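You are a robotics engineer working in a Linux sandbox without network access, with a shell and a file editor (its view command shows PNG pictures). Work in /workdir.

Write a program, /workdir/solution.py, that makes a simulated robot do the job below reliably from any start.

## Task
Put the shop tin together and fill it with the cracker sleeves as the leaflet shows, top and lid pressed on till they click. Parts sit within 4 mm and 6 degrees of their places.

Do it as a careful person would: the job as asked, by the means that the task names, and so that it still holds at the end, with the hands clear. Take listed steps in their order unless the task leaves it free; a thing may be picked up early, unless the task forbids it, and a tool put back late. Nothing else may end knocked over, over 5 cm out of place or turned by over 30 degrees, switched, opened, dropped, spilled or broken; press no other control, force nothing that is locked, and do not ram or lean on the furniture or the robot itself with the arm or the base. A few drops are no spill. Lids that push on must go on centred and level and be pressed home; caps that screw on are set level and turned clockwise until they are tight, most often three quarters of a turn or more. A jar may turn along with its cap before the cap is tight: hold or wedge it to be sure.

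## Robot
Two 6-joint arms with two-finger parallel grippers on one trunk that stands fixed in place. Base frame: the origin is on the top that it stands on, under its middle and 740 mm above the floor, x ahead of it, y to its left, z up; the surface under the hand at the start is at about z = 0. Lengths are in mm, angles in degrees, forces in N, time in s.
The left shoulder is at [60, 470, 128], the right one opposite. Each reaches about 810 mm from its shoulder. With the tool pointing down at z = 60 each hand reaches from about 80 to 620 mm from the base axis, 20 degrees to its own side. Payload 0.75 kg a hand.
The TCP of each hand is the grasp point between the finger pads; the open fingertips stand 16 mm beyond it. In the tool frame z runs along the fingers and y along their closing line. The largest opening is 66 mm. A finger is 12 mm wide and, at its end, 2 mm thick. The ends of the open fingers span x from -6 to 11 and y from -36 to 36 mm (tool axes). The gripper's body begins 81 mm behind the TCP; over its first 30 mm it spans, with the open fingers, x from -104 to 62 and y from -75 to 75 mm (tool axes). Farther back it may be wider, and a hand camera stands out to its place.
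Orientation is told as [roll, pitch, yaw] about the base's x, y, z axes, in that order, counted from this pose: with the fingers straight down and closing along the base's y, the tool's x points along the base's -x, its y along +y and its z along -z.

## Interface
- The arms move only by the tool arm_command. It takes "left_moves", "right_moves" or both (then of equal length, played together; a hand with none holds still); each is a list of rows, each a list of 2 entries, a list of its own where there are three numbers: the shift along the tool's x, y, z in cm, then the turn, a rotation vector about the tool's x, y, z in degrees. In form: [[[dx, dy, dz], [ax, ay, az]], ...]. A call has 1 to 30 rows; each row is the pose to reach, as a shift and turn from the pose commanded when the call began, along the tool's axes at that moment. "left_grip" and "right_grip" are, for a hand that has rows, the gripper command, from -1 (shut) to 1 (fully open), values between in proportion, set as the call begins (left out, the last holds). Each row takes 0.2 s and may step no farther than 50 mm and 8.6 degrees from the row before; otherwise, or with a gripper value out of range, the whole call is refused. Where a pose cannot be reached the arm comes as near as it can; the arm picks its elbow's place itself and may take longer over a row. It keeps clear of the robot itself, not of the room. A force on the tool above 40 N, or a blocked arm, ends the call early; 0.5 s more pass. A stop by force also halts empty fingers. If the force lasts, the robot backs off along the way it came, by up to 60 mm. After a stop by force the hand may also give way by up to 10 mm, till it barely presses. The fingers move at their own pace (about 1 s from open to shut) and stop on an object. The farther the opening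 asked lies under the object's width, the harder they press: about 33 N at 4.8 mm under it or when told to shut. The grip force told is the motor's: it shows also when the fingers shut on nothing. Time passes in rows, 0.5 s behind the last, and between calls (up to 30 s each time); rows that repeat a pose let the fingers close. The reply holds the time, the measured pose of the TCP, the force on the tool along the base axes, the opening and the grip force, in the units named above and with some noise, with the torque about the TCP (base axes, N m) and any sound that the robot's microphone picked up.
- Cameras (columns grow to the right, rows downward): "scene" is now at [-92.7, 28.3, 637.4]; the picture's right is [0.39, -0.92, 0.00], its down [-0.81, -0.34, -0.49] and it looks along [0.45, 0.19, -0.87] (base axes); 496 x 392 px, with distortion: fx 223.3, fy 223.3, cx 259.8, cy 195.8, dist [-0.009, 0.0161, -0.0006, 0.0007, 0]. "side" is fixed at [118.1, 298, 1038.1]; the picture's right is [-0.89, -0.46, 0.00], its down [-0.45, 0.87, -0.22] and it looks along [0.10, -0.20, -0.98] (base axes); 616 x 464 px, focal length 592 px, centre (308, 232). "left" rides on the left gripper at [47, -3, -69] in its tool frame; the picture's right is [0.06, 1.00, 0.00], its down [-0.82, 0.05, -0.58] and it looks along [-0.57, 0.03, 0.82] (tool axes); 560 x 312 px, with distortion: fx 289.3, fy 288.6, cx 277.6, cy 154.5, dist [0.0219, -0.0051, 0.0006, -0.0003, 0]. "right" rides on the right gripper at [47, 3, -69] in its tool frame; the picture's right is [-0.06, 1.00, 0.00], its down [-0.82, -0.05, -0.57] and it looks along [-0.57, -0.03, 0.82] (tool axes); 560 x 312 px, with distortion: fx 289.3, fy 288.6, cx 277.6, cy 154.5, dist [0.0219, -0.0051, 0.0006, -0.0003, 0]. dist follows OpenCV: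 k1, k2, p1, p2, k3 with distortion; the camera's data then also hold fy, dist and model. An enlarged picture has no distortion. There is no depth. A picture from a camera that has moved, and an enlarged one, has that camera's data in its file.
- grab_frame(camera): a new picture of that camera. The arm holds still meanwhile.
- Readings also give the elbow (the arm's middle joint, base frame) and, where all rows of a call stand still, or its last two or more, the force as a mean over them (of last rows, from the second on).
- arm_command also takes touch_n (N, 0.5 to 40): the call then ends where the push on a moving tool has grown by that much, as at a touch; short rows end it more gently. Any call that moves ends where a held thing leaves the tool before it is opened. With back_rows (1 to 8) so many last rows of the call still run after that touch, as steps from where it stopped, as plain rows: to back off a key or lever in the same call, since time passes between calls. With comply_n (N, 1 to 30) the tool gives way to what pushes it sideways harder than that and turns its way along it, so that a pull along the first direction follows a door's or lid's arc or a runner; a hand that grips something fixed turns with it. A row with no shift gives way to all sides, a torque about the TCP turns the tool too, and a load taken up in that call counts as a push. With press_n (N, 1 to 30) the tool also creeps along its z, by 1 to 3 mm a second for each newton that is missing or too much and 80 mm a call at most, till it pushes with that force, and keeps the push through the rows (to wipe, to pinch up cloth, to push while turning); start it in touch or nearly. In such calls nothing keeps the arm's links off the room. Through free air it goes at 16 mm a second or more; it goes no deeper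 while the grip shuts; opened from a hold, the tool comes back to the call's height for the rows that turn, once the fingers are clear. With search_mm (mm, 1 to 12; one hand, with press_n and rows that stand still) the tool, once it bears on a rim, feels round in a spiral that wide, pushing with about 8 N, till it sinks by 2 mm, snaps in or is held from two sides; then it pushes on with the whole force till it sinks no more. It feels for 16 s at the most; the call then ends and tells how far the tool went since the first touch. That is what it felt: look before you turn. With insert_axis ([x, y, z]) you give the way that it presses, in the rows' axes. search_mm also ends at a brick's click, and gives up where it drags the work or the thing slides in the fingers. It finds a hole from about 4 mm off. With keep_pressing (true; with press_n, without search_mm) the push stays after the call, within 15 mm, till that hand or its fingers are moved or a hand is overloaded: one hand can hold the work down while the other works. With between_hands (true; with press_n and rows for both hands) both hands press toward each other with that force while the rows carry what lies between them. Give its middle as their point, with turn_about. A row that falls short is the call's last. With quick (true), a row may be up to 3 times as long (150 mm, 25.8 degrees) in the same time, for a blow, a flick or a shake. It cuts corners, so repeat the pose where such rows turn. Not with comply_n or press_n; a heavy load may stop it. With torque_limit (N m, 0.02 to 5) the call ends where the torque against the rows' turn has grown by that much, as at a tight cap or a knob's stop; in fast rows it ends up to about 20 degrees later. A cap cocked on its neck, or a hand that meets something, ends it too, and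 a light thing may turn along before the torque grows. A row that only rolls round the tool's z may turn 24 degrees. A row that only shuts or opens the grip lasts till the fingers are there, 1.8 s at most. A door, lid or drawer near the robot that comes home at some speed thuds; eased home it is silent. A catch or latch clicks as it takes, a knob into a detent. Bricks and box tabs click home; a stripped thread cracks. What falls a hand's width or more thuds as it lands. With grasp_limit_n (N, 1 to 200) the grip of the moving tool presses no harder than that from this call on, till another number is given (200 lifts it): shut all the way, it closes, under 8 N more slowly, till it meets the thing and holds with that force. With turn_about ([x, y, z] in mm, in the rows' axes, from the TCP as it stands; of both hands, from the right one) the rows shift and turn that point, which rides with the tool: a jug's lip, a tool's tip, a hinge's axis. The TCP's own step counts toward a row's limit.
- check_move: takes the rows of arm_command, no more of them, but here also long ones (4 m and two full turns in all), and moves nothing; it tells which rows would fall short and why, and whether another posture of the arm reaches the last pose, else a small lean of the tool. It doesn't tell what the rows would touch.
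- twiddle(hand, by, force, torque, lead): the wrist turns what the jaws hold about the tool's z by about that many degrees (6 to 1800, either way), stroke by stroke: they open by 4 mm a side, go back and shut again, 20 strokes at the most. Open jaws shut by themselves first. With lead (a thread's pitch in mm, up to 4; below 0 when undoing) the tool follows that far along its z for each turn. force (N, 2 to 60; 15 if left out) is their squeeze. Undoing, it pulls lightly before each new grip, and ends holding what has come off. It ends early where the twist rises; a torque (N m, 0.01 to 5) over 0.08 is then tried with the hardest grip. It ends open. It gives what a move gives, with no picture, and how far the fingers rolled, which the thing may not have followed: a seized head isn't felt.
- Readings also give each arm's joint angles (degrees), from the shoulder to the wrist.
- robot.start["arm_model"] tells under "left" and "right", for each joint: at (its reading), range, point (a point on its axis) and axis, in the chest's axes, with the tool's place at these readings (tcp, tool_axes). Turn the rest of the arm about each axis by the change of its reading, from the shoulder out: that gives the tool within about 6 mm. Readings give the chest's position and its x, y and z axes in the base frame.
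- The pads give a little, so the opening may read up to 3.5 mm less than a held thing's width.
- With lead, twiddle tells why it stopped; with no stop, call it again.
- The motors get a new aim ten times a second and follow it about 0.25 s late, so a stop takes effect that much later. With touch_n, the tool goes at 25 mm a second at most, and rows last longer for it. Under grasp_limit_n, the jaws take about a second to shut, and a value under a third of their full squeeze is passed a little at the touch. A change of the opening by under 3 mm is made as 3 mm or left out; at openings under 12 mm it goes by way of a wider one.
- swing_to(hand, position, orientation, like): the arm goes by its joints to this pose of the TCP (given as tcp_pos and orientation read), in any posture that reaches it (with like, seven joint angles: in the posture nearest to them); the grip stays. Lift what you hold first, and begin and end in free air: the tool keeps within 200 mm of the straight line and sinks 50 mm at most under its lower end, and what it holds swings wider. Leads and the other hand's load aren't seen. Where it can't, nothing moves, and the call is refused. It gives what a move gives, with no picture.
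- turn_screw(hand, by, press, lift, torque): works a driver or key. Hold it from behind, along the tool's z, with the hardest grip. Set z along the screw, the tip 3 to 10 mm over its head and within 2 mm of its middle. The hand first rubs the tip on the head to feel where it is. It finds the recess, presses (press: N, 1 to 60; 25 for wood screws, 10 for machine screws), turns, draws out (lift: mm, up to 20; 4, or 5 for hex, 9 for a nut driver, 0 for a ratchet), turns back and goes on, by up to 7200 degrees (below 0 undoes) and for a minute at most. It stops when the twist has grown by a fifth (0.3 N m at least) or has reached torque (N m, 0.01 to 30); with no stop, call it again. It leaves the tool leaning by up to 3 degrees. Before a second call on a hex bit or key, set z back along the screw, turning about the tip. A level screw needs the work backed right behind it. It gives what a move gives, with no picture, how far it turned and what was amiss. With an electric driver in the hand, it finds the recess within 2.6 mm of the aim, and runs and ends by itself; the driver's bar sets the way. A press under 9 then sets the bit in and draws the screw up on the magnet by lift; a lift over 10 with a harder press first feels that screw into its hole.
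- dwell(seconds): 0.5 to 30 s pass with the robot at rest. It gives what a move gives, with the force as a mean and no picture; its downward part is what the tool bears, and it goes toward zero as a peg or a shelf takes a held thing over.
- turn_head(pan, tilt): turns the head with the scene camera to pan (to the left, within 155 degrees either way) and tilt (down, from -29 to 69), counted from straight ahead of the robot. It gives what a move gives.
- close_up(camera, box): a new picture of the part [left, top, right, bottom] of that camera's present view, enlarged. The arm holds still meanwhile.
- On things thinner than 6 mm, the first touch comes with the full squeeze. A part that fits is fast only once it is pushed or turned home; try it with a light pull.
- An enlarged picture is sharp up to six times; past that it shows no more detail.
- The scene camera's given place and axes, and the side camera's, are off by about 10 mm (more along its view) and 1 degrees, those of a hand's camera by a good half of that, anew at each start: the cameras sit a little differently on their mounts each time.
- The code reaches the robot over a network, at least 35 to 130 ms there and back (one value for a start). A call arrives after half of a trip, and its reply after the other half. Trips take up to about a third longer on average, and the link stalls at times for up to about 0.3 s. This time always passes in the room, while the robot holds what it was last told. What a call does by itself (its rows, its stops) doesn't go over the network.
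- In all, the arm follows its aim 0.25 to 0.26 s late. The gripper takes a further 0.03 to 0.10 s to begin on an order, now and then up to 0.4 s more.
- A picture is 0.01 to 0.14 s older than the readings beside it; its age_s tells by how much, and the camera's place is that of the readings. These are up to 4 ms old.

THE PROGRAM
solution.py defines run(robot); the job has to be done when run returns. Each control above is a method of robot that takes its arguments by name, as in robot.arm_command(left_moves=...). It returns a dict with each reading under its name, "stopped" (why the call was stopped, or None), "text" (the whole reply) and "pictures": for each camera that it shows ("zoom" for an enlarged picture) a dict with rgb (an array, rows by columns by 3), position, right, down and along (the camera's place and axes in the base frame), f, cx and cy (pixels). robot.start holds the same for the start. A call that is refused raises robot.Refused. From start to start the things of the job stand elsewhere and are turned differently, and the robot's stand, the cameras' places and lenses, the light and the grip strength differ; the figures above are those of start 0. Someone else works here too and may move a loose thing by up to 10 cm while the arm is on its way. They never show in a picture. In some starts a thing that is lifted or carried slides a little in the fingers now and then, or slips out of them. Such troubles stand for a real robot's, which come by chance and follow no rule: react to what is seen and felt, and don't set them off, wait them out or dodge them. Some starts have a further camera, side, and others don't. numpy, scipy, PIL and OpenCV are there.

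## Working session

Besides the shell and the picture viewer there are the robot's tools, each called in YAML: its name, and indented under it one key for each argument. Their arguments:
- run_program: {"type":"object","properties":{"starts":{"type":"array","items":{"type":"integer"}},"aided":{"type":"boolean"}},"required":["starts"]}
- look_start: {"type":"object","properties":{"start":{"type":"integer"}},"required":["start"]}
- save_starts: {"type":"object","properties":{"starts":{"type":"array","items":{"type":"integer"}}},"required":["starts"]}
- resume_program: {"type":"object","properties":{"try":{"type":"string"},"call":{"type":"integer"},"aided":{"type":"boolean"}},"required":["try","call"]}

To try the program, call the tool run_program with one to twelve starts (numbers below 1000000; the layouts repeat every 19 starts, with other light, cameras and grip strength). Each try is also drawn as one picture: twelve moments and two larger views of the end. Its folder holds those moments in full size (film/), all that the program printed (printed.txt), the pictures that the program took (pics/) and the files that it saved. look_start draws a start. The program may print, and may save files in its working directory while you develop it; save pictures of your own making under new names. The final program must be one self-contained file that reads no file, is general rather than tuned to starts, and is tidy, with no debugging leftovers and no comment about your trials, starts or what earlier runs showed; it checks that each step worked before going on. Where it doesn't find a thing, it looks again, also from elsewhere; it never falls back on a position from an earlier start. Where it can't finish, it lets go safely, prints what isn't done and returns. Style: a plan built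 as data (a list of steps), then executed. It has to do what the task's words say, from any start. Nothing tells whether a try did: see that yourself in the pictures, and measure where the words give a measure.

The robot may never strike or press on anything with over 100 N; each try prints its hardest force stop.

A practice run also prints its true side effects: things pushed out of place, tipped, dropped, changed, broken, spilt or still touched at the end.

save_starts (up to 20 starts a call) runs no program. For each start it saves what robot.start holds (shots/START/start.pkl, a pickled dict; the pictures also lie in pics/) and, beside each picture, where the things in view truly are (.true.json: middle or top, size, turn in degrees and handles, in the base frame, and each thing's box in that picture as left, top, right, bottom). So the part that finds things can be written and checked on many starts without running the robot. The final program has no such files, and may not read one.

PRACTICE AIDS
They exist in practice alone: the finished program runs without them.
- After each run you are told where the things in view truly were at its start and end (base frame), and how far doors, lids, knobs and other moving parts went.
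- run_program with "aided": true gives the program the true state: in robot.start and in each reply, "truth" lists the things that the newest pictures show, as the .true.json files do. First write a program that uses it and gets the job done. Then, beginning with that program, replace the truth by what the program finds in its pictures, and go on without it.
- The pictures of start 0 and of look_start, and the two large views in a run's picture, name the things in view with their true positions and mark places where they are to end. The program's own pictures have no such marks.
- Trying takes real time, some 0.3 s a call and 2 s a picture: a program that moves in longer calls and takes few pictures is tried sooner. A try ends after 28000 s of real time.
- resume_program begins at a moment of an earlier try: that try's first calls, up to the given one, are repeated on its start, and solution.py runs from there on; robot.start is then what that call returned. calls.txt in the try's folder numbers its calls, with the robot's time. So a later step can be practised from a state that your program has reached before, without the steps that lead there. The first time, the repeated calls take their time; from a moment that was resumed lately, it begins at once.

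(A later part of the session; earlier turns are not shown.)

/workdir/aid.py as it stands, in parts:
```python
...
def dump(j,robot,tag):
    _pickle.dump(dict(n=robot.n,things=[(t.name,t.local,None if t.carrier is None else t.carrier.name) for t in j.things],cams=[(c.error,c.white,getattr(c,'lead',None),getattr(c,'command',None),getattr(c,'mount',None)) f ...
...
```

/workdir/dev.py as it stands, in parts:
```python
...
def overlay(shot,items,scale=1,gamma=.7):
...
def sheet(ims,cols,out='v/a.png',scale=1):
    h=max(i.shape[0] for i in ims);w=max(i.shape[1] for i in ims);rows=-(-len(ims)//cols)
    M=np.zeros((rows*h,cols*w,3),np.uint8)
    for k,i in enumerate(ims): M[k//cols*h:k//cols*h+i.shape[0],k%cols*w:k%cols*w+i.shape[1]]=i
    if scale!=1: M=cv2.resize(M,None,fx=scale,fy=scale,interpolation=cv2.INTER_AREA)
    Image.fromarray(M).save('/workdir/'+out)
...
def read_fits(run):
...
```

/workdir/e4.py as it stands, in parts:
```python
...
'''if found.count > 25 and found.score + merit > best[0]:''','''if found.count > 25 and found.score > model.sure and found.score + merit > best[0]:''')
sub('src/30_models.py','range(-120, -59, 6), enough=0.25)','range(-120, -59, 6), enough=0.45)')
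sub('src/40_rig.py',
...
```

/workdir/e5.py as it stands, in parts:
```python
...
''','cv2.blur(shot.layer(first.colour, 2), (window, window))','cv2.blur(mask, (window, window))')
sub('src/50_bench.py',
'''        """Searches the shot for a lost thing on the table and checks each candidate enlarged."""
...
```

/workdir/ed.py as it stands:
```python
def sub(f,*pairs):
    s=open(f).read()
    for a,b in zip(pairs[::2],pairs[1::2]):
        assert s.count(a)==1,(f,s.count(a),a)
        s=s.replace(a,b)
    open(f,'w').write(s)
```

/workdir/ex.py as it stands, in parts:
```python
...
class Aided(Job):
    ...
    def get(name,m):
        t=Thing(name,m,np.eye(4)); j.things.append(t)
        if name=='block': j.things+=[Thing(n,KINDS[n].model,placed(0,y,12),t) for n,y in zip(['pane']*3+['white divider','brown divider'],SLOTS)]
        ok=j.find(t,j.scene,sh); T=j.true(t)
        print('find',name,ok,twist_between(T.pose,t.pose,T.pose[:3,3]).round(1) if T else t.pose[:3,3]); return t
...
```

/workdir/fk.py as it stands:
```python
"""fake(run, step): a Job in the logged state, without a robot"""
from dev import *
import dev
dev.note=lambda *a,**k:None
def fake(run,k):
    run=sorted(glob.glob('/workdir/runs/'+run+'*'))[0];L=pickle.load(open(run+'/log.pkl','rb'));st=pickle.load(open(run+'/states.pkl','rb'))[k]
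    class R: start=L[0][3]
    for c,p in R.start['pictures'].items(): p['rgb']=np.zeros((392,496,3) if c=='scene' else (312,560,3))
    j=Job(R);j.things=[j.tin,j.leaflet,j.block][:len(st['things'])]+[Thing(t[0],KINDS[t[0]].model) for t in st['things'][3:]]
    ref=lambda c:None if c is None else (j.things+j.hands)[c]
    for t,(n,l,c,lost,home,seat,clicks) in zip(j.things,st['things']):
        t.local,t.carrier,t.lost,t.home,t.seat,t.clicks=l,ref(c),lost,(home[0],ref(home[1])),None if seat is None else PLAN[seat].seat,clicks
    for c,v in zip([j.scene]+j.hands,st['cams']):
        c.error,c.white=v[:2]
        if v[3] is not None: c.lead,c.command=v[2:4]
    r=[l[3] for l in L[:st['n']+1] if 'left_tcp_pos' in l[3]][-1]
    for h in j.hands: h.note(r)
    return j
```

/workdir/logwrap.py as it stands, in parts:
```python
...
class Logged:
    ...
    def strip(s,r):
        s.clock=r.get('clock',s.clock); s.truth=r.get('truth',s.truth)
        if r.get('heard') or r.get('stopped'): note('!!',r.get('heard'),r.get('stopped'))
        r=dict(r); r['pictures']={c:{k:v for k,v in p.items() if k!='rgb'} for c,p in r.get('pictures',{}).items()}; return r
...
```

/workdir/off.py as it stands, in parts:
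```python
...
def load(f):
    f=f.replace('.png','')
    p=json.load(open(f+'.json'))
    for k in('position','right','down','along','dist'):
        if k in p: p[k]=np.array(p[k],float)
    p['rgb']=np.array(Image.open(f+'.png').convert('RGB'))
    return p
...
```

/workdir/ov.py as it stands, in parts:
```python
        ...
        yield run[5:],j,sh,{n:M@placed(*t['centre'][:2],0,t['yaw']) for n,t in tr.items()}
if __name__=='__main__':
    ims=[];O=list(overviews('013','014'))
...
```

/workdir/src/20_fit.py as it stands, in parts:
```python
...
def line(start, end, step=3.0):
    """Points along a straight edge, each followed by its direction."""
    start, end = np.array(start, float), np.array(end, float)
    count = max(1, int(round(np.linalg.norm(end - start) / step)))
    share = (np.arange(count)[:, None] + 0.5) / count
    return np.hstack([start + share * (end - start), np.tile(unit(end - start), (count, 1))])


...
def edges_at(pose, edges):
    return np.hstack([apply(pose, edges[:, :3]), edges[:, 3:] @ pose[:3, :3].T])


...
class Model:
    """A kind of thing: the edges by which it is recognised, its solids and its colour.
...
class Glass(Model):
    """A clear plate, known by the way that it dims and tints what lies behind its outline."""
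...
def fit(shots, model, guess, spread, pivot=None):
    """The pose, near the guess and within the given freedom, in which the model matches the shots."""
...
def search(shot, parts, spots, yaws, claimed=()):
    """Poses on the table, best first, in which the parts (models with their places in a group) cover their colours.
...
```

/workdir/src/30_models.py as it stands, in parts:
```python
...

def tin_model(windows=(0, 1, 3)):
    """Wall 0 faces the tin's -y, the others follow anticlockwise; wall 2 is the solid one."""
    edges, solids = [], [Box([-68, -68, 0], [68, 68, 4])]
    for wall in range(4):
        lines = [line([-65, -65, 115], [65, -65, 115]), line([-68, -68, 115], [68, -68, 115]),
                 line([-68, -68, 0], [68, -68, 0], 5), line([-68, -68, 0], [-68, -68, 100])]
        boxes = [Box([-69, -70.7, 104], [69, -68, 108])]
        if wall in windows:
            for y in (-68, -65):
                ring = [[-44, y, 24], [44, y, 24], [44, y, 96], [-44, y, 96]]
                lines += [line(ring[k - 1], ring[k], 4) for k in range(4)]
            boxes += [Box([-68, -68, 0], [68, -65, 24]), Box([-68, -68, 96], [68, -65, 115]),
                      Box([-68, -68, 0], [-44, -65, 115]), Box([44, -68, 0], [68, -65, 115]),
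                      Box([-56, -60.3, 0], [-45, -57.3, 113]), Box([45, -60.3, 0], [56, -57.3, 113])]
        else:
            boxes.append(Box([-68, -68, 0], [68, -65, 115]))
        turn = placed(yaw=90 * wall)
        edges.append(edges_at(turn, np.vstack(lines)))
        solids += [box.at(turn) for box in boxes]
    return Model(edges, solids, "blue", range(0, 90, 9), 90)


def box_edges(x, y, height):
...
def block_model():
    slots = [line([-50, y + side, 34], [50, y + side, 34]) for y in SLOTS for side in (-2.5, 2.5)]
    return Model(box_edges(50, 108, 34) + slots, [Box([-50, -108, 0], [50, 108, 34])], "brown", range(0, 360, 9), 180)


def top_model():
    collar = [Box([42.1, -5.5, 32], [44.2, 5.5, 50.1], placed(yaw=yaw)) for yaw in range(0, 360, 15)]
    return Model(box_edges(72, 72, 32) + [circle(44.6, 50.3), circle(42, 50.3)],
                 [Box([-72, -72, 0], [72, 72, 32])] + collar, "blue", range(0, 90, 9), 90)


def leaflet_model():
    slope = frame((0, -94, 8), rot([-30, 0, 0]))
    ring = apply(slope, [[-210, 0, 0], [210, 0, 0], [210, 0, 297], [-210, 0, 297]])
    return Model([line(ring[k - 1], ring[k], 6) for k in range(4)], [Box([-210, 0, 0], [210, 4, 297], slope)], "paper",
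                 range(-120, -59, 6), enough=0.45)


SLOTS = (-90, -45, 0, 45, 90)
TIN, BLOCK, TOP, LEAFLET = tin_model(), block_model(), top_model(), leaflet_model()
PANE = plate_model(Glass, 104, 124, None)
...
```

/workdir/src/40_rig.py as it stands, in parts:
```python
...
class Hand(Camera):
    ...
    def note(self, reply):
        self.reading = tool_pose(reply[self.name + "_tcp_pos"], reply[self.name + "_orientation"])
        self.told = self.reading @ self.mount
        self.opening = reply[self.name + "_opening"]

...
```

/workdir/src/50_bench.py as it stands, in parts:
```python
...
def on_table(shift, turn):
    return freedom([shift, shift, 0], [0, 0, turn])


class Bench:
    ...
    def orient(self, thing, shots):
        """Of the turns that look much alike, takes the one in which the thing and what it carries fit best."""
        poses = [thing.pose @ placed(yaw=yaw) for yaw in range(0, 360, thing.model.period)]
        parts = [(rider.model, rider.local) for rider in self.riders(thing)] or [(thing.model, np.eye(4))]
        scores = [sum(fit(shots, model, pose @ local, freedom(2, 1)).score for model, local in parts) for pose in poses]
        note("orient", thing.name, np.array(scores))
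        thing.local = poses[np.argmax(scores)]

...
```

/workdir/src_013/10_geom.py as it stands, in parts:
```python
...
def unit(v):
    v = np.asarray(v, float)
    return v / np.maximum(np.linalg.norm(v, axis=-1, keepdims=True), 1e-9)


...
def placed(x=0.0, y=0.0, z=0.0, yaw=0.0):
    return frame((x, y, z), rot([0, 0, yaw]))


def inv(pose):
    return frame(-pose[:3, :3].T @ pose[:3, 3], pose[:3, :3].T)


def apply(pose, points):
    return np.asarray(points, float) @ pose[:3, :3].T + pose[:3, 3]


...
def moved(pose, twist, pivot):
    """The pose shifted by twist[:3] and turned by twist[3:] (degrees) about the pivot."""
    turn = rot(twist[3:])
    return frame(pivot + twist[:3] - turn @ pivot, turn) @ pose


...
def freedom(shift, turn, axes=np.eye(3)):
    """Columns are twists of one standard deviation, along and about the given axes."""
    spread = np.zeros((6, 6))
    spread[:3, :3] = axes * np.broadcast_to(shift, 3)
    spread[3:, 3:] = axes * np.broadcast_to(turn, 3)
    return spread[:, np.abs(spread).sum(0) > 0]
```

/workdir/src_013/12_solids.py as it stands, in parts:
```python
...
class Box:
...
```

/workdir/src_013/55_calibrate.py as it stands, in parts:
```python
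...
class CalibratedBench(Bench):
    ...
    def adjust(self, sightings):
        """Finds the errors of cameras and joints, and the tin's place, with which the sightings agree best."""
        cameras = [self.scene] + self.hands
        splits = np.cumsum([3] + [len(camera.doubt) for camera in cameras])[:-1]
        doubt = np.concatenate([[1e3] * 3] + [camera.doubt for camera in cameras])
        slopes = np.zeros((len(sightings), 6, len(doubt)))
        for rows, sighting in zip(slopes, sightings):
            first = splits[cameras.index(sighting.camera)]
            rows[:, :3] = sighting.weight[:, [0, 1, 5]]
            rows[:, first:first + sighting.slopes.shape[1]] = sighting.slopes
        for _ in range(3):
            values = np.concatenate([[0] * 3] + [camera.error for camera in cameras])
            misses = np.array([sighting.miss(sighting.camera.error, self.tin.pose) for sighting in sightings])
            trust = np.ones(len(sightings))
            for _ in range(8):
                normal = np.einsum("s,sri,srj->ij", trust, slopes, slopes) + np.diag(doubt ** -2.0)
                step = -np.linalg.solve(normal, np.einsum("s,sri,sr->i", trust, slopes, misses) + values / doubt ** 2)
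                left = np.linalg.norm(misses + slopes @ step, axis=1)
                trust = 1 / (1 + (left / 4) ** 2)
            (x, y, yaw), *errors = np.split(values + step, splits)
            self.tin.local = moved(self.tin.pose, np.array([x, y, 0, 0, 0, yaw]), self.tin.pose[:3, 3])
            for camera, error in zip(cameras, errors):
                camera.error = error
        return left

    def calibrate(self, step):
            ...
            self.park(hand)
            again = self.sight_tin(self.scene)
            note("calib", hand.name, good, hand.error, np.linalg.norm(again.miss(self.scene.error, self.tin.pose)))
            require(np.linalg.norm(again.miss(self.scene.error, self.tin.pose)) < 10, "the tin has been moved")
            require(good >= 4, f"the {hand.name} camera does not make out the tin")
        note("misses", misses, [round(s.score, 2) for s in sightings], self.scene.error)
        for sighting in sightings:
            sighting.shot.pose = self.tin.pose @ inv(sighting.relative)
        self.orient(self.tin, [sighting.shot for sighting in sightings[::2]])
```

```bash
cd /workdir && cat > e6.py <<'E'
from ed import sub
sub('src/30_models.py',
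'''def tin_model(windows=(0, 1, 3)):
    """Wall 0 faces the tin's -y, the others follow anticlockwise; wall 2 is the solid one."""
    edges, solids = [], [Box([-68, -68, 0], [68, 68, 4])]
''','''def tin_models():
    """The tin, and its windows alone. Wall 0 faces its -y, the others follow anticlockwise; wall 2 is solid."""
    edges, windows, solids = [], [], [Box([-68, -68, 0], [68, 68, 4])]
''',
'''        if wall in windows:
            for y in (-68, -65):
                ring = [[-44, y, 24], [44, y, 24], [44, y, 96], [-44, y, 96]]
                lines += [line(ring[k - 1], ring[k], 4) for k in range(4)]
''','''        turn = placed(yaw=90 * wall)
        if wall != 2:
            for y in (-68, -65):
                ring = [[-44, y, 24], [44, y, 24], [44, y, 96], [-44, y, 96]]
                windows += [edges_at(turn, line(ring[k - 1], ring[k], 4)) for k in range(4)]
''',
'''        turn = placed(yaw=90 * wall)
        edges.append''','''        edges.append''',
'''    return Model(edges, solids, "blue", range(0, 90, 9), 90)
''','''    return Model(edges + windows, solids, "blue", range(0, 90, 9), 90), Model(windows, solids, "blue")
''',
'''TIN, BLOCK, TOP, LEAFLET = tin_model(), block_model(), top_model(), leaflet_model()''','''TIN, WINDOWS = tin_models()
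BLOCK, TOP, LEAFLET = block_model(), top_model(), leaflet_model()''')
sub('src/50_bench.py',
'''        """Of the turns that look much alike, takes the one in which the thing and what it carries fit best."""
''','''        """Of the turns that look much alike, takes the one in which the tin's windows or the block's plates fit."""
''',
'''or [(thing.model, np.eye(4))]
        scores = [sum(fit(shots, model, pose @ local, freedom(2, 1)).score for model, local in parts) for pose in poses]
''','''or [(WINDOWS, np.eye(4))]
        scores = [sum(fit(shots, model, pose @ local, freedom(1, 0.5)).score for model, local in parts)
                  for pose in poses]
''')
sub('src/55_calibrate.py','for sighting in sightings[::2]])','for sighting in sightings])')
E
python e6.py; cat > sd2.py <<'E'
"""per placed sleeve: watch shots, tool poses, landing truth"""
from fk import *
import sys,re
out=[]
for run in sorted(sum((glob.glob('runs/'+a+'*') for a in sys.argv[1:]),[])):
    O=open(run+'/out.txt').read().split('\n')
    if not any('released' in o for o in O): continue
    L,F=read_fits(run);j=fake(run[5:],8);cur=None
    def tool(h,n):
        h.note([l[3] for l in L[:n+1] if 'left_tcp_pos' in l[3]][-1]);return h.pose
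    for o in O:
        w=o.split()
        if len(w)<4: continue
        n=int(w[0].split('/')[0]);k=int(w[1][1:])
        if w[2]=='take' and w[4]=='sleeve':
            h=j.hands[w[5]=='right'];g=[l[0] for l in L[n:] if l[2].get(h.name+'_grip')==-1]
            if g: cur=dict(run=run[-1],model=w[3].upper(),watch=[],grasp=tool(h,g[0]+1),side=w[5])
        elif cur is None: continue
        elif w[2]=='confirm' and w[3]=='tin': tin=F[k]['fit'].pose
        elif w[2]=='watch' and w[4]=='sleeve': f=F[k-2];cur['watch'].append(dict(shots=f['load'](),guess=f['guess'],tool=tool(h,n),tin=tin))
        elif w[2]=='release': cur['release']=tool(h,n);cur['tin']=tin
        elif w[2]=='released': cur['land']=np.array(re.search(r'\[(.*?)\]',o).group(1).split(),float)
        elif w[2]=='check' and w[4]=='sleeve': f=F[k-2];cur['check']=dict(shots=f['load'](),guess=f['guess']);out.append(cur);cur=None
for c in out:
    for s in c['check']['shots']+[s for w in c['watch'] for s in w['shots']]: s.rgb=s.rgb.astype('f2')
pickle.dump(out,open('sleeves2.pkl','wb'));print(len(out))
E
python sd2.py 014; cat > sc6.py <<'E'
from fk import *
D=pickle.load(open('sleeves2.pkl','rb'));np.set_printoptions(suppress=True,precision=1,linewidth=200)
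for c in D:
    for s in c['check']['shots']+[s for w in c['watch'] for s in w['shots']]: s.rgb=s.rgb.astype('f4')
def rep(name,E):
    E=np.array(E);n=np.linalg.norm(E,axis=1);print('%-40s rms %.2f top %s mean %s'%(name,np.sqrt((n**2).mean()),np.sort(n)[::-1][:4],E.mean(0)),flush=True)
def check(name,spread,cams=slice(None),M=None):
    rep(name,[(inv(c['tin'])@fit(c['check']['shots'][cams],(M or globals())[c['model']],c['check']['guess'],spread).pose)[:2,3]-c['land'][:2] for c in D])
def held(name,shift,turn,cams=slice(None),which=slice(None),M=None,fuse=False):
    E=[]
    for c in D:
        w0=c['watch'][0];local=inv(w0['tool'])@w0['guess']
        up=inv(c['grasp'])[:3,2];a=np.cross(local[:3,2],up);a=a*[0,1,0];local=moved(local,np.r_[0,0,0,np.degrees(a)],np.zeros(3));prior=local
        for w in c['watch'][which]:
            t=w['tool'];local=inv(t)@fit(w['shots'][cams],(M or globals())[c['model']],t@(prior if fuse else local),freedom(shift,turn,t[:3,:3]),t[:3,3]).pose
        E.append((inv(c['tin'])@c['release']@local)[:2,3]-c['land'][:2])
    rep(name,E)
if __name__=='__main__':
    check('flat',on_table(3,0));check('z1.5',freedom([3,3,1.5],0));check('z3',freedom([3,3,3],0));check('z1.5 hands',freedom([3,3,1.5],0),slice(1,3));check('z1.5 no own',freedom([3,3,1.5],0),slice(0,2))
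    n=[2.5,1.5,2.5]
    held('as is',n,[1,1.5,1]);held('no own',n,[1,1.5,1],slice(0,2));held('not last',n,[1,1.5,1],which=slice(0,-1));held('no tilt',n,0);held('tilt .2',n,.2,fuse=True,which=slice(-2,-1));held('tilt y only',n,[0,1,0],which=slice(0,-1))
E
time python sc6.py
```

```text
22
flat                                     rms 1.17 top [2.2 2.  1.8 1.4] mean [0.3 0.2]
z1.5                                     rms 1.09 top [2.  2.  1.7 1.4] mean [0.4 0. ]
z3                                       rms 1.09 top [2.  2.  1.7 1.4] mean [0.4 0. ]
z1.5 hands                               rms 1.24 top [2.4 2.2 2.1 1.6] mean [0.5 0. ]
z1.5 no own                              rms 0.87 top [1.6 1.4 1.3 1.1] mean [ 0.1 -0.1]
as is                                    rms 1.58 top [2.5 2.5 2.5 2.5] mean [-0.2 -0.2]
no own                                   rms 1.51 top [2.5 2.5 2.4 2.3] mean [-0.1 -0. ]
not last                                 rms 1.44 top [2.8 2.6 2.4 1.6] mean [-0.3 -0.4]
no tilt                                  rms 1.14 top [2.2 1.5 1.5 1.5] mean [0.1 0.1]
tilt .2                                  rms 1.04 top [2.2 1.4 1.4 1.3] mean [ 0.  -0.1]
tilt y only                              rms 1.30 top [2.6 1.9 1.8 1.7] mean [ 0.  -0.2]
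real	2m21.016s
user	3m30.728s
sys	0m4.275s
```

```bash
cd /workdir && cat > wl.py <<'E'
"""notable watch/confirm/check lines"""
import glob,re,sys,numpy as np,collections
S=collections.defaultdict(list)
for run in sorted(sum((glob.glob('runs/'+a+'*') for a in sys.argv[1:]),[])):
    for o in open(run+'/out.txt'):
        m=re.match(r'\S+ \S+ (watch|check|confirm) ([a-z ]+) ([\d.]+) (\d+) \[(.*?)\]',o)
        if not m: continue
        v=np.array(m.group(5).split(),float);S[m.group(1),m.group(2).split()[-1] if 'sleeve' in m.group(2) else m.group(2)].append(float(m.group(3)))
        if m.group(1)=='watch' and (np.linalg.norm(v[:3])>6 or np.linalg.norm(v[3:])>2.5) or m.group(1)=='check' and (np.linalg.norm(v[:3])>3.4 or np.linalg.norm(v[3:])>3): print(run[5:].replace('_start',':'),o.strip()[:135])
for k in sorted(S): print(*k,len(S[k]),'med %.2f'%np.median(S[k]),'low',np.sort(S[k])[:4].tolist())
E
python wl.py 013 014; cat > sc7.py <<'E'
from sc6 import *
G=[];H=[]
for c in D:
    m=globals()[c['model']];w=c['watch'][-2];t=w['tool'];w0=c['watch'][0];local=inv(w0['tool'])@w0['guess']
    up=inv(c['grasp'])[:3,2];a=np.cross(local[:3,2],up)*[0,1,0];local=moved(local,np.r_[0,0,0,np.degrees(a)],np.zeros(3));row=[]
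    for d in (0,2,4):
        g=t@moved(local,np.r_[0,0,0,0,d,0.],np.zeros(3));nar=freedom([2.5,1.5,2.5],.15,t[:3,:3])
        near=fit(w['shots'],m,g,nar,t[:3,3]);far=fit(w['shots'],m,g,freedom([6,2,8],[2,6,2],t[:3,:3]),t[:3,3]);far=fit(w['shots'],m,far.pose,nar,t[:3,3]);row.append(far.score-near.score)
    G.append(row)
print(np.sort(100*np.array(G),axis=0).T.round())
E
python sc7.py
```

```text
013:1 265/416 f121 watch pane 0.27 294 [0 1.6 -5.9 0.2 -0.3 -0.3] z 126.93 open 1.8 T- [6.1 4.8 -5.8] tilt 0
013:1 541/791 f194 check pink sleeve 0.33 256 [-1.8 1.3 2.9 -0.1 -3.2 0] T- [3.3 3.8 0] tilt 0
013:1 804/1162 f251 watch top 0.4 824 [-2.8 -1.5 -4.6 0.1 0.6 3.4] z 140.25 open 2.2 T- [3.8 1.9 -4.9] tilt 1
013:2 103/188 f78 watch pane 0.56 253 [0.1 -0.3 -8 1.9 -0.3 -0.5] z 127.2 open 1.9 T- [-2.9 -2.3 -8.2] tilt 2
013:2 305/488 f126 watch white divider 0.74 288 [-2.2 -5.8 -2.6 -4.1 1.2 0] z 141.14 open 1.9 T- [-4.9 -1.6 -2.7] tilt 4
013:3 462/707 f166 watch pink sleeve 0.38 235 [0.2 5.3 -3.1 0.1 0.7 0] z 141.72 open 46.7 T- [4 3 -2.8] tilt 1
013:3 505/758 f177 check pink sleeve 0.27 202 [0.5 -3.8 -1.6 -2.4 0 0] T- [6.8 -5.5 0] tilt 0
013:3 536/812 f182 watch pink sleeve 0.45 209 [1.7 5.4 -3.4 0.7 0.1 0] z 141.2 open 46.6 T- [6.1 3.4 -1.6] tilt 0
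013:3 690/1029 f224 watch green sleeve 0.43 262 [-6 2.8 1.6 -0.2 0.6 0] z 146.65 open 46.6 T- [-0.4 1 1.9] tilt 1
013:3 767/1134 f244 watch top 0.37 689 [-3.9 -2.6 -0.3 -0.1 -0.1 -6.1] z 141.1 open 3.2 T- [0.4 -4.7 -0.4] tilt 1
014:5 1024/1442 f335 watch lid 0.52 292 [0.2 -0.1 -11 0.7 -0.1 0] z 159.75 open 23.8 T- [1.3 0.9 -10.7] tilt 1
014:6 430/634 f156 watch brown divider 0.61 226 [-5 0.7 -4.5 0.6 3 0.3] z 139.76 open 1.9 T- [-9 2 -4.3] tilt 3
014:7 241/376 f109 watch pane 0.52 246 [-2 -5.8 0 -2.4 1.1 0.6] z 134.54 open 2 T- [4.3 -2.7 0.4] tilt 3
014:7 515/745 f181 check pink sleeve 0.8 563 [-2 1.8 2.7 1.2 -0.9 0.1] T- [4.3 0.4 0] tilt 0
014:7 788/1110 f236 check green sleeve 0.76 563 [-5.6 2.4 2.1 -0.5 1.9 0] T- [3.1 2.8 0] tilt 0
014:7 827/1175 f242 watch green sleeve 0.68 570 [-2 7 -2.8 2.5 0 0] z 145.73 open 41.2 T- [4.1 5.3 -4.5] tilt 2
014:7 905/1282 f259 watch top 0.37 830 [-4.2 -2.8 4.1 0.6 0.7 6.9] z 149.71 open 3 T- [1.7 -2.2 3.4] tilt 1
014:8 817/1187 f242 watch top 0.44 831 [-3.1 -1.1 0.3 0.1 -0.1 3.8] z 145.74 open 2.1 T- [-1.9 1.4 -0.5] tilt 0
014:9 378/592 f149 check white divider 0.5 459 [-2.2 0.5 3.4 -0.1 0 -0.1] T- [-2.4 -0.6 0] tilt 0
014:9 539/824 f187 check pink sleeve 0.7 517 [2.4 -4.6 0 0 0 0] T- [0.8 -4.1 0] tilt 0
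014:9 623/940 f204 check pink sleeve 0.8 596 [0.6 -3 2 -1.4 -1.9 0] T- [-2.5 -2.2 0] tilt 0
014:9 828/1243 f244 watch green sleeve 0.69 390 [-2.9 -5.4 -4 -0.3 -0.1 0] z 142.58 open 45.8 T- [-5.6 -5.3 -5.6] tilt 1
014:9 907/1356 f261 watch top 0.46 568 [-1.1 -4.2 5.6 0.6 -1.7 -7.6] z 149.03 open 2.9 T- [-2.7 -5.6 3.6] tilt 1
014:9 932/1386 f269 watch top 0.37 636 [-1.5 -1 -3 -1.1 2.4 -0.5] z 105.43 open 2.9 T- [-1.6 -1.1 -1.5] tilt 0
014:9 1026/1529 f292 watch lid 0.64 298 [1.2 -0.9 -0.8 -1.9 -1.9 0] z 143.42 open 24.5 T- [-2.3 -1.4 0.8] tilt 3
check brown divider 8 med 0.54 low [0.44, 0.46, 0.48, 0.52]
check lid 16 med 0.66 low [0.51, 0.55, 0.59, 0.62]
check pane 24 med 0.30 low [0.2, 0.2, 0.21, 0.22]
check sleeve 34 med 0.71 low [0.24, 0.27, 0.27, 0.27]
check top 16 med 0.41 low [0.29, 0.31, 0.33, 0.34]
check white divider 8 med 0.51 low [0.37, 0.41, 0.42, 0.5]
confirm block 65 med 0.57 low [0.33, 0.4, 0.45, 0.46]
confirm lid 14 med 0.55 low [0.5, 0.51, 0.51, 0.53]
confirm sleeve 54 med 0.70 low [0.28, 0.29, 0.3, 0.3]
confirm tin 293 med 0.46 low [0.33, 0.34, 0.34, 0.35]
confirm top 14 med 0.38 low [0.03, 0.32, 0.35, 0.36]
watch brown divider 24 med 0.64 low [0.57, 0.58, 0.58, 0.6]
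watch lid 24 med 0.65 low [0.47, 0.49, 0.52, 0.55]
watch pane 72 med 0.49 low [0.27, 0.3, 0.31, 0.31]
watch sleeve 104 med 0.68 low [0.34, 0.35, 0.35, 0.35]
watch top 25 med 0.37 low [0.31, 0.32, 0.34, 0.34]
watch white divider 24 med 0.63 low [0.45, 0.49, 0.51, 0.55]
[[-0.  0.  0.  0.  0.  1.  1.  1.  1.  1.  1.  1.  2.  2.  3.  3.  3.  3.  4.  4.  4.  6.]
 [ 3.  5.  5.  5.  5.  6.  6.  6.  6.  7.  7.  8.  8.  8.  8.  8.  9.  9. 10. 12. 12. 15.]
 [11. 11. 12. 14. 14. 14. 15. 15. 15. 16. 16. 16. 17. 17. 17. 19. 19. 20. 20. 21. 21. 23.]]
```

```bash
cd /workdir && cat > pc.py <<'E'
from fk import *
import re
np.set_printoptions(suppress=True,precision=2,linewidth=200)
e=PANE.edges;TOPE=Glass([np.vstack([line([-52,s,124],[52,s,124],1.5) for s in(-1.5,1.5)]+[line([i*52,s,112],[i*52,s,124],1.5) for i in(-1,1) for s in(-1.5,1.5)])],PANE.solids,None)
R={k:[] for k in('full+','full-','top+','top-','each+')};ims=[]
for run in sorted(glob.glob('runs/01[34]*')):
    O=[o for o in open(run+'/out.txt') if 'check pane' in o]
    if not O: continue
    L,F=read_fits(run);j=fake(run[5:],6)
    for i,o in enumerate(O):
        f=F[int(o.split()[1][1:])-2];S=f['load']();g=f['guess'];mid=apply(g,[0,0,62])
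        a=fit(S,PANE,g,freedom(1.5,1),mid);R['full+'].append(a.score);R['top+'].append(fit(S,TOPE,g,freedom(1.5,1),mid).score)
        if a.score<.225 and len(ims)<9: ims+=[overlay(s,[(PANE,a.pose)]) for s in S];print(run[-1],i,[round(fit([s],PANE,a.pose,freedom(.5,.3),mid).score,2) for s in S])
        for d in (-9,9):
            g2=g@placed(0,d,0) if (inv(j.tin.pose)@g@placed(0,d,0))[:2,3].__abs__().max()<60 else g@placed(0,0,-9)
            R['full-'].append(fit(S,PANE,g2,freedom(1.5,1),mid).score);R['top-'].append(fit(S,TOPE,g2,freedom(1.5,1),mid).score)
for k,v in R.items(): print(k,np.sort(v)[:24] if '+' in k else np.sort(v)[::-1][:24])
sheet(ims,3,scale=.9)
E
python pc.py
```

```text
5 2 [0.06, 0.36, 0.11]
6 2 [0.16, 0.37, 0.12]
8 2 [0.09, 0.43, 0.16]
full+ [0.2  0.2  0.21 0.22 0.24 0.25 0.25 0.26 0.26 0.27 0.29 0.29 0.31 0.32 0.33 0.34 0.34 0.37 0.4  0.43 0.49 0.5  0.52 0.54]
full- [0.39 0.31 0.27 0.26 0.26 0.25 0.25 0.24 0.24 0.23 0.23 0.23 0.21 0.21 0.19 0.19 0.19 0.17 0.16 0.16 0.16 0.15 0.15 0.14]
top+ [0.24 0.27 0.27 0.28 0.28 0.29 0.32 0.33 0.33 0.34 0.34 0.36 0.39 0.4  0.41 0.42 0.42 0.44 0.5  0.5  0.51 0.52 0.56 0.57]
top- [0.46 0.43 0.43 0.42 0.38 0.37 0.36 0.33 0.33 0.32 0.32 0.31 0.29 0.28 0.27 0.26 0.26 0.26 0.26 0.25 0.24 0.24 0.24 0.23]
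each+ []
```

View /workdir/v/a.png

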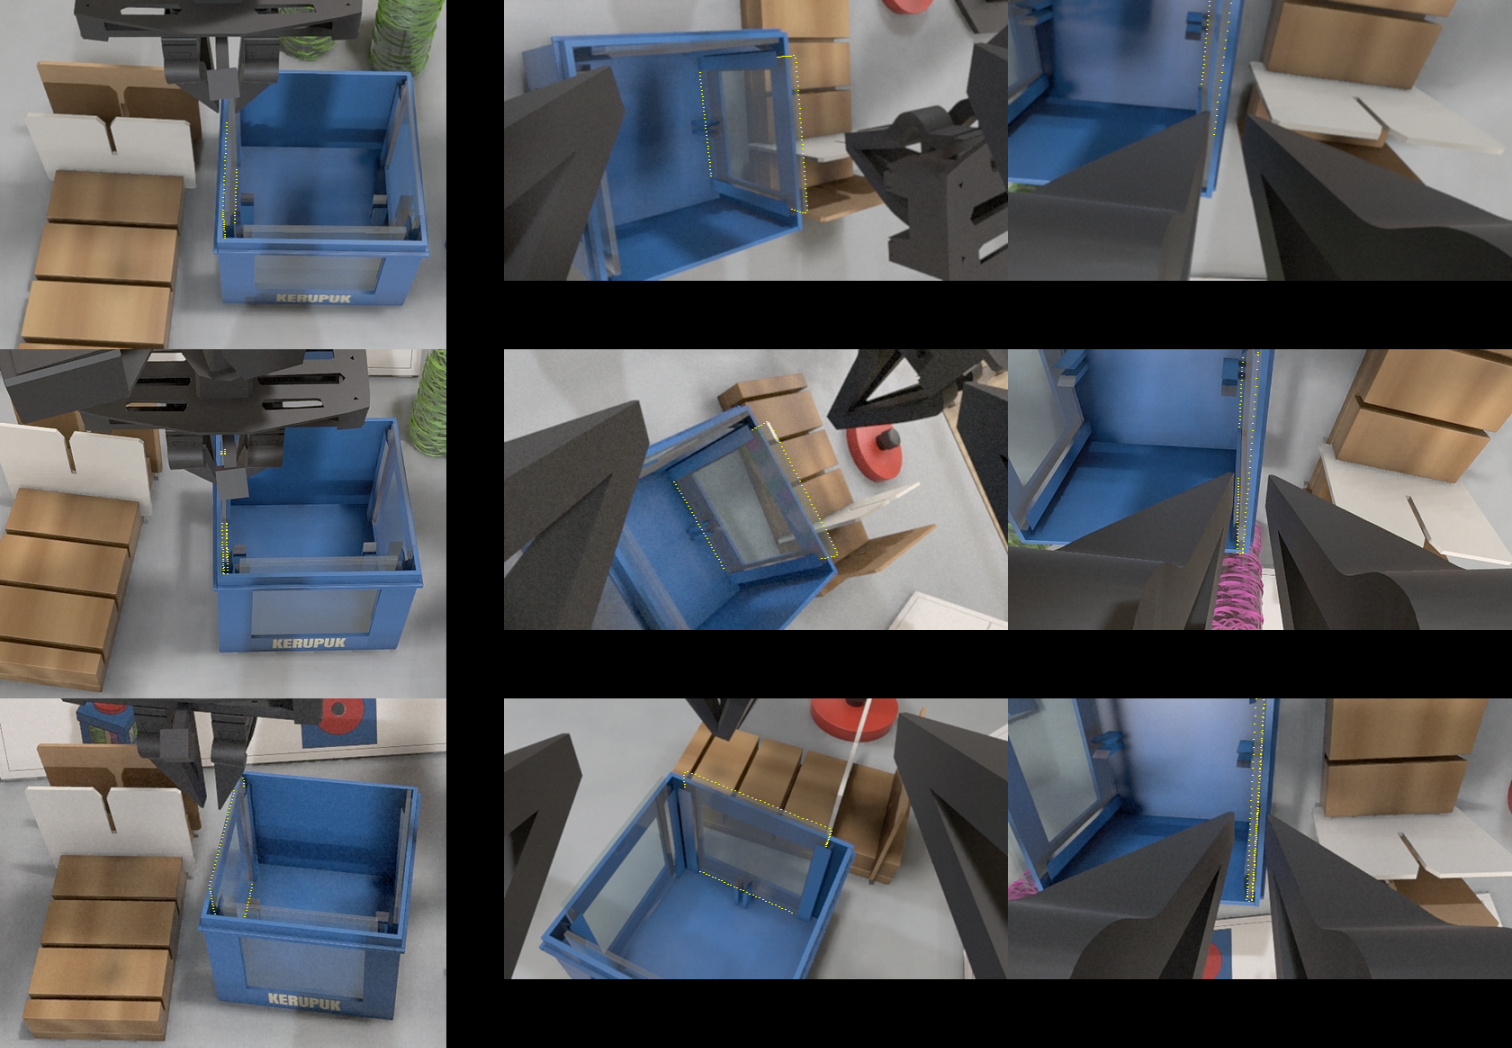

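```bash
cd /workdir && cat > pc2.py <<'E'
from fk import *
A={'watch':[],'check':[]}
for run in sorted(glob.glob('runs/01[34]*')):
    L,F=read_fits(run)
    for kind in A:
      for o in [o for o in open(run+'/out.txt') if kind+' pane' in o]:
        f=F[int(o.split()[1][1:])];S=f['load']();g=f['fit'].pose
        for s in S[:2]:
            r=fit([s],PANE,g,freedom(.2,.1));e=unit(apply(inv(g),s.pose[:3,3])-[0,0,62]);A[kind].append((abs(e[1]),r.score,r.count,s.tag[1]=='scene'))
for k,v in A.items():
    v=np.array(v)
    for sc in(1,0):
      print(k,sc,' | '.join('%.2f: n%d %.2f/%.2f'%(a,m.sum(),np.median(v[m,1]),v[m,1].min()) for a,b in zip((0,.05,.1,.15,.2,.3,.5),(.05,.1,.15,.2,.3,.5,1)) for m in [(v[:,0]>=a)&(v[:,0]<b)&(v[:,2]>10)&(v[:,3]==sc)] if m.any()))
E
python pc2.py
```

```text
watch 1 0.00: n11 0.32/0.19 | 0.05: n4 0.22/0.09 | 0.10: n6 0.38/0.00 | 0.15: n7 0.26/0.00 | 0.20: n9 0.42/0.26 | 0.30: n8 0.44/0.23 | 0.50: n25 0.55/0.18
watch 0 0.20: n12 0.42/0.36 | 0.30: n12 0.48/0.41 | 0.50: n48 0.52/0.30
check 1 0.00: n2 0.14/0.13 | 0.05: n1 0.03/0.03 | 0.10: n1 0.01/0.01 | 0.15: n4 0.08/0.07 | 0.20: n3 0.05/0.05 | 0.30: n4 0.53/0.44 | 0.50: n6 0.56/0.33
check 0 0.15: n2 0.42/0.42 | 0.20: n2 0.32/0.10 | 0.30: n7 0.50/0.28 | 0.50: n13 0.37/0.21
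```

```bash
cd /workdir && ls && wc -l src/* && cat mk.sh
```

```text
aid.py
cal.pkl
d1.py
d2.py
dev.py
e1.py
e2.py
e3.py
e4.py
e5.py
e6.py
ed.py
ev.py
ex.py
ex2.py
ex3.py
ex_full.py
fk.py
g1.pkl
g1.py
g2.pkl
g2.py
g3.py
g4.py
geo.py
gr.py
logwrap.py
lst.py
mk.sh
mont.py
off.py
ov.py
ov2.py
ov3.py
p1.py
pc.py
pc2.py
pics
runs
s1.py
sb.py
sc.py
sc2.py
sc3.py
sc4.py
sc5.py
sc6.py
sc7.py
sd.py
sd2.py
shots
sleeves.pkl
sleeves2.pkl
solution.py
src
src_013
src_old
start0
sv.py
t.py
t1.py
t2.py
t3.py
t4.py
t5.py
t6.py
t7.py
t8.py
t9.py
tr.py
truth.py
v
vf.py
wl.py
xlib.py
   12 src/00_head.py
   93 src/10_geom.py
  103 src/12_solids.py
   61 src/15_arm.py
  354 src/20_fit.py
  109 src/30_models.py
  264 src/40_rig.py
  191 src/50_bench.py
   95 src/55_calibrate.py
  104 src/60_choose.py
  292 src/70_job.py
 1678 total
#!/bin/bash
# mk.sh [-x EXTRA.py] [-s STOPSTEP] [RUN STEP [STARTRUN]] : dev build
X=;S=99
while getopts x:s: o; do case $o in x) X=$OPTARG;; s) S=$OPTARG;; esac; done; shift $((OPTIND-1))
cat src/[0-8]*.py logwrap.py $X > solution.py; echo "STOP=$S" >> solution.py
if [ -n "$1" ]; then python - "$1" "$2" "${3:-$1}" >> solution.py <<'P'
import sys,pickle,base64,glob
g=lambda r:sorted(glob.glob('runs/'+r+'*'))[0]
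k=int(sys.argv[2]);st=pickle.load(open(g(sys.argv[1])+'/states.pkl','rb'))[k];print('BLOB=%r'%base64.b64encode(pickle.dumps((pickle.load(open(g(sys.argv[3])+'/log.pkl','rb'))[0][3],st,k))));print('resume',g(sys.argv[1]),'at',st['n'],file=sys.stderr)
P
fi
python -c "import ast;ast.parse(open('solution.py').read())"
```

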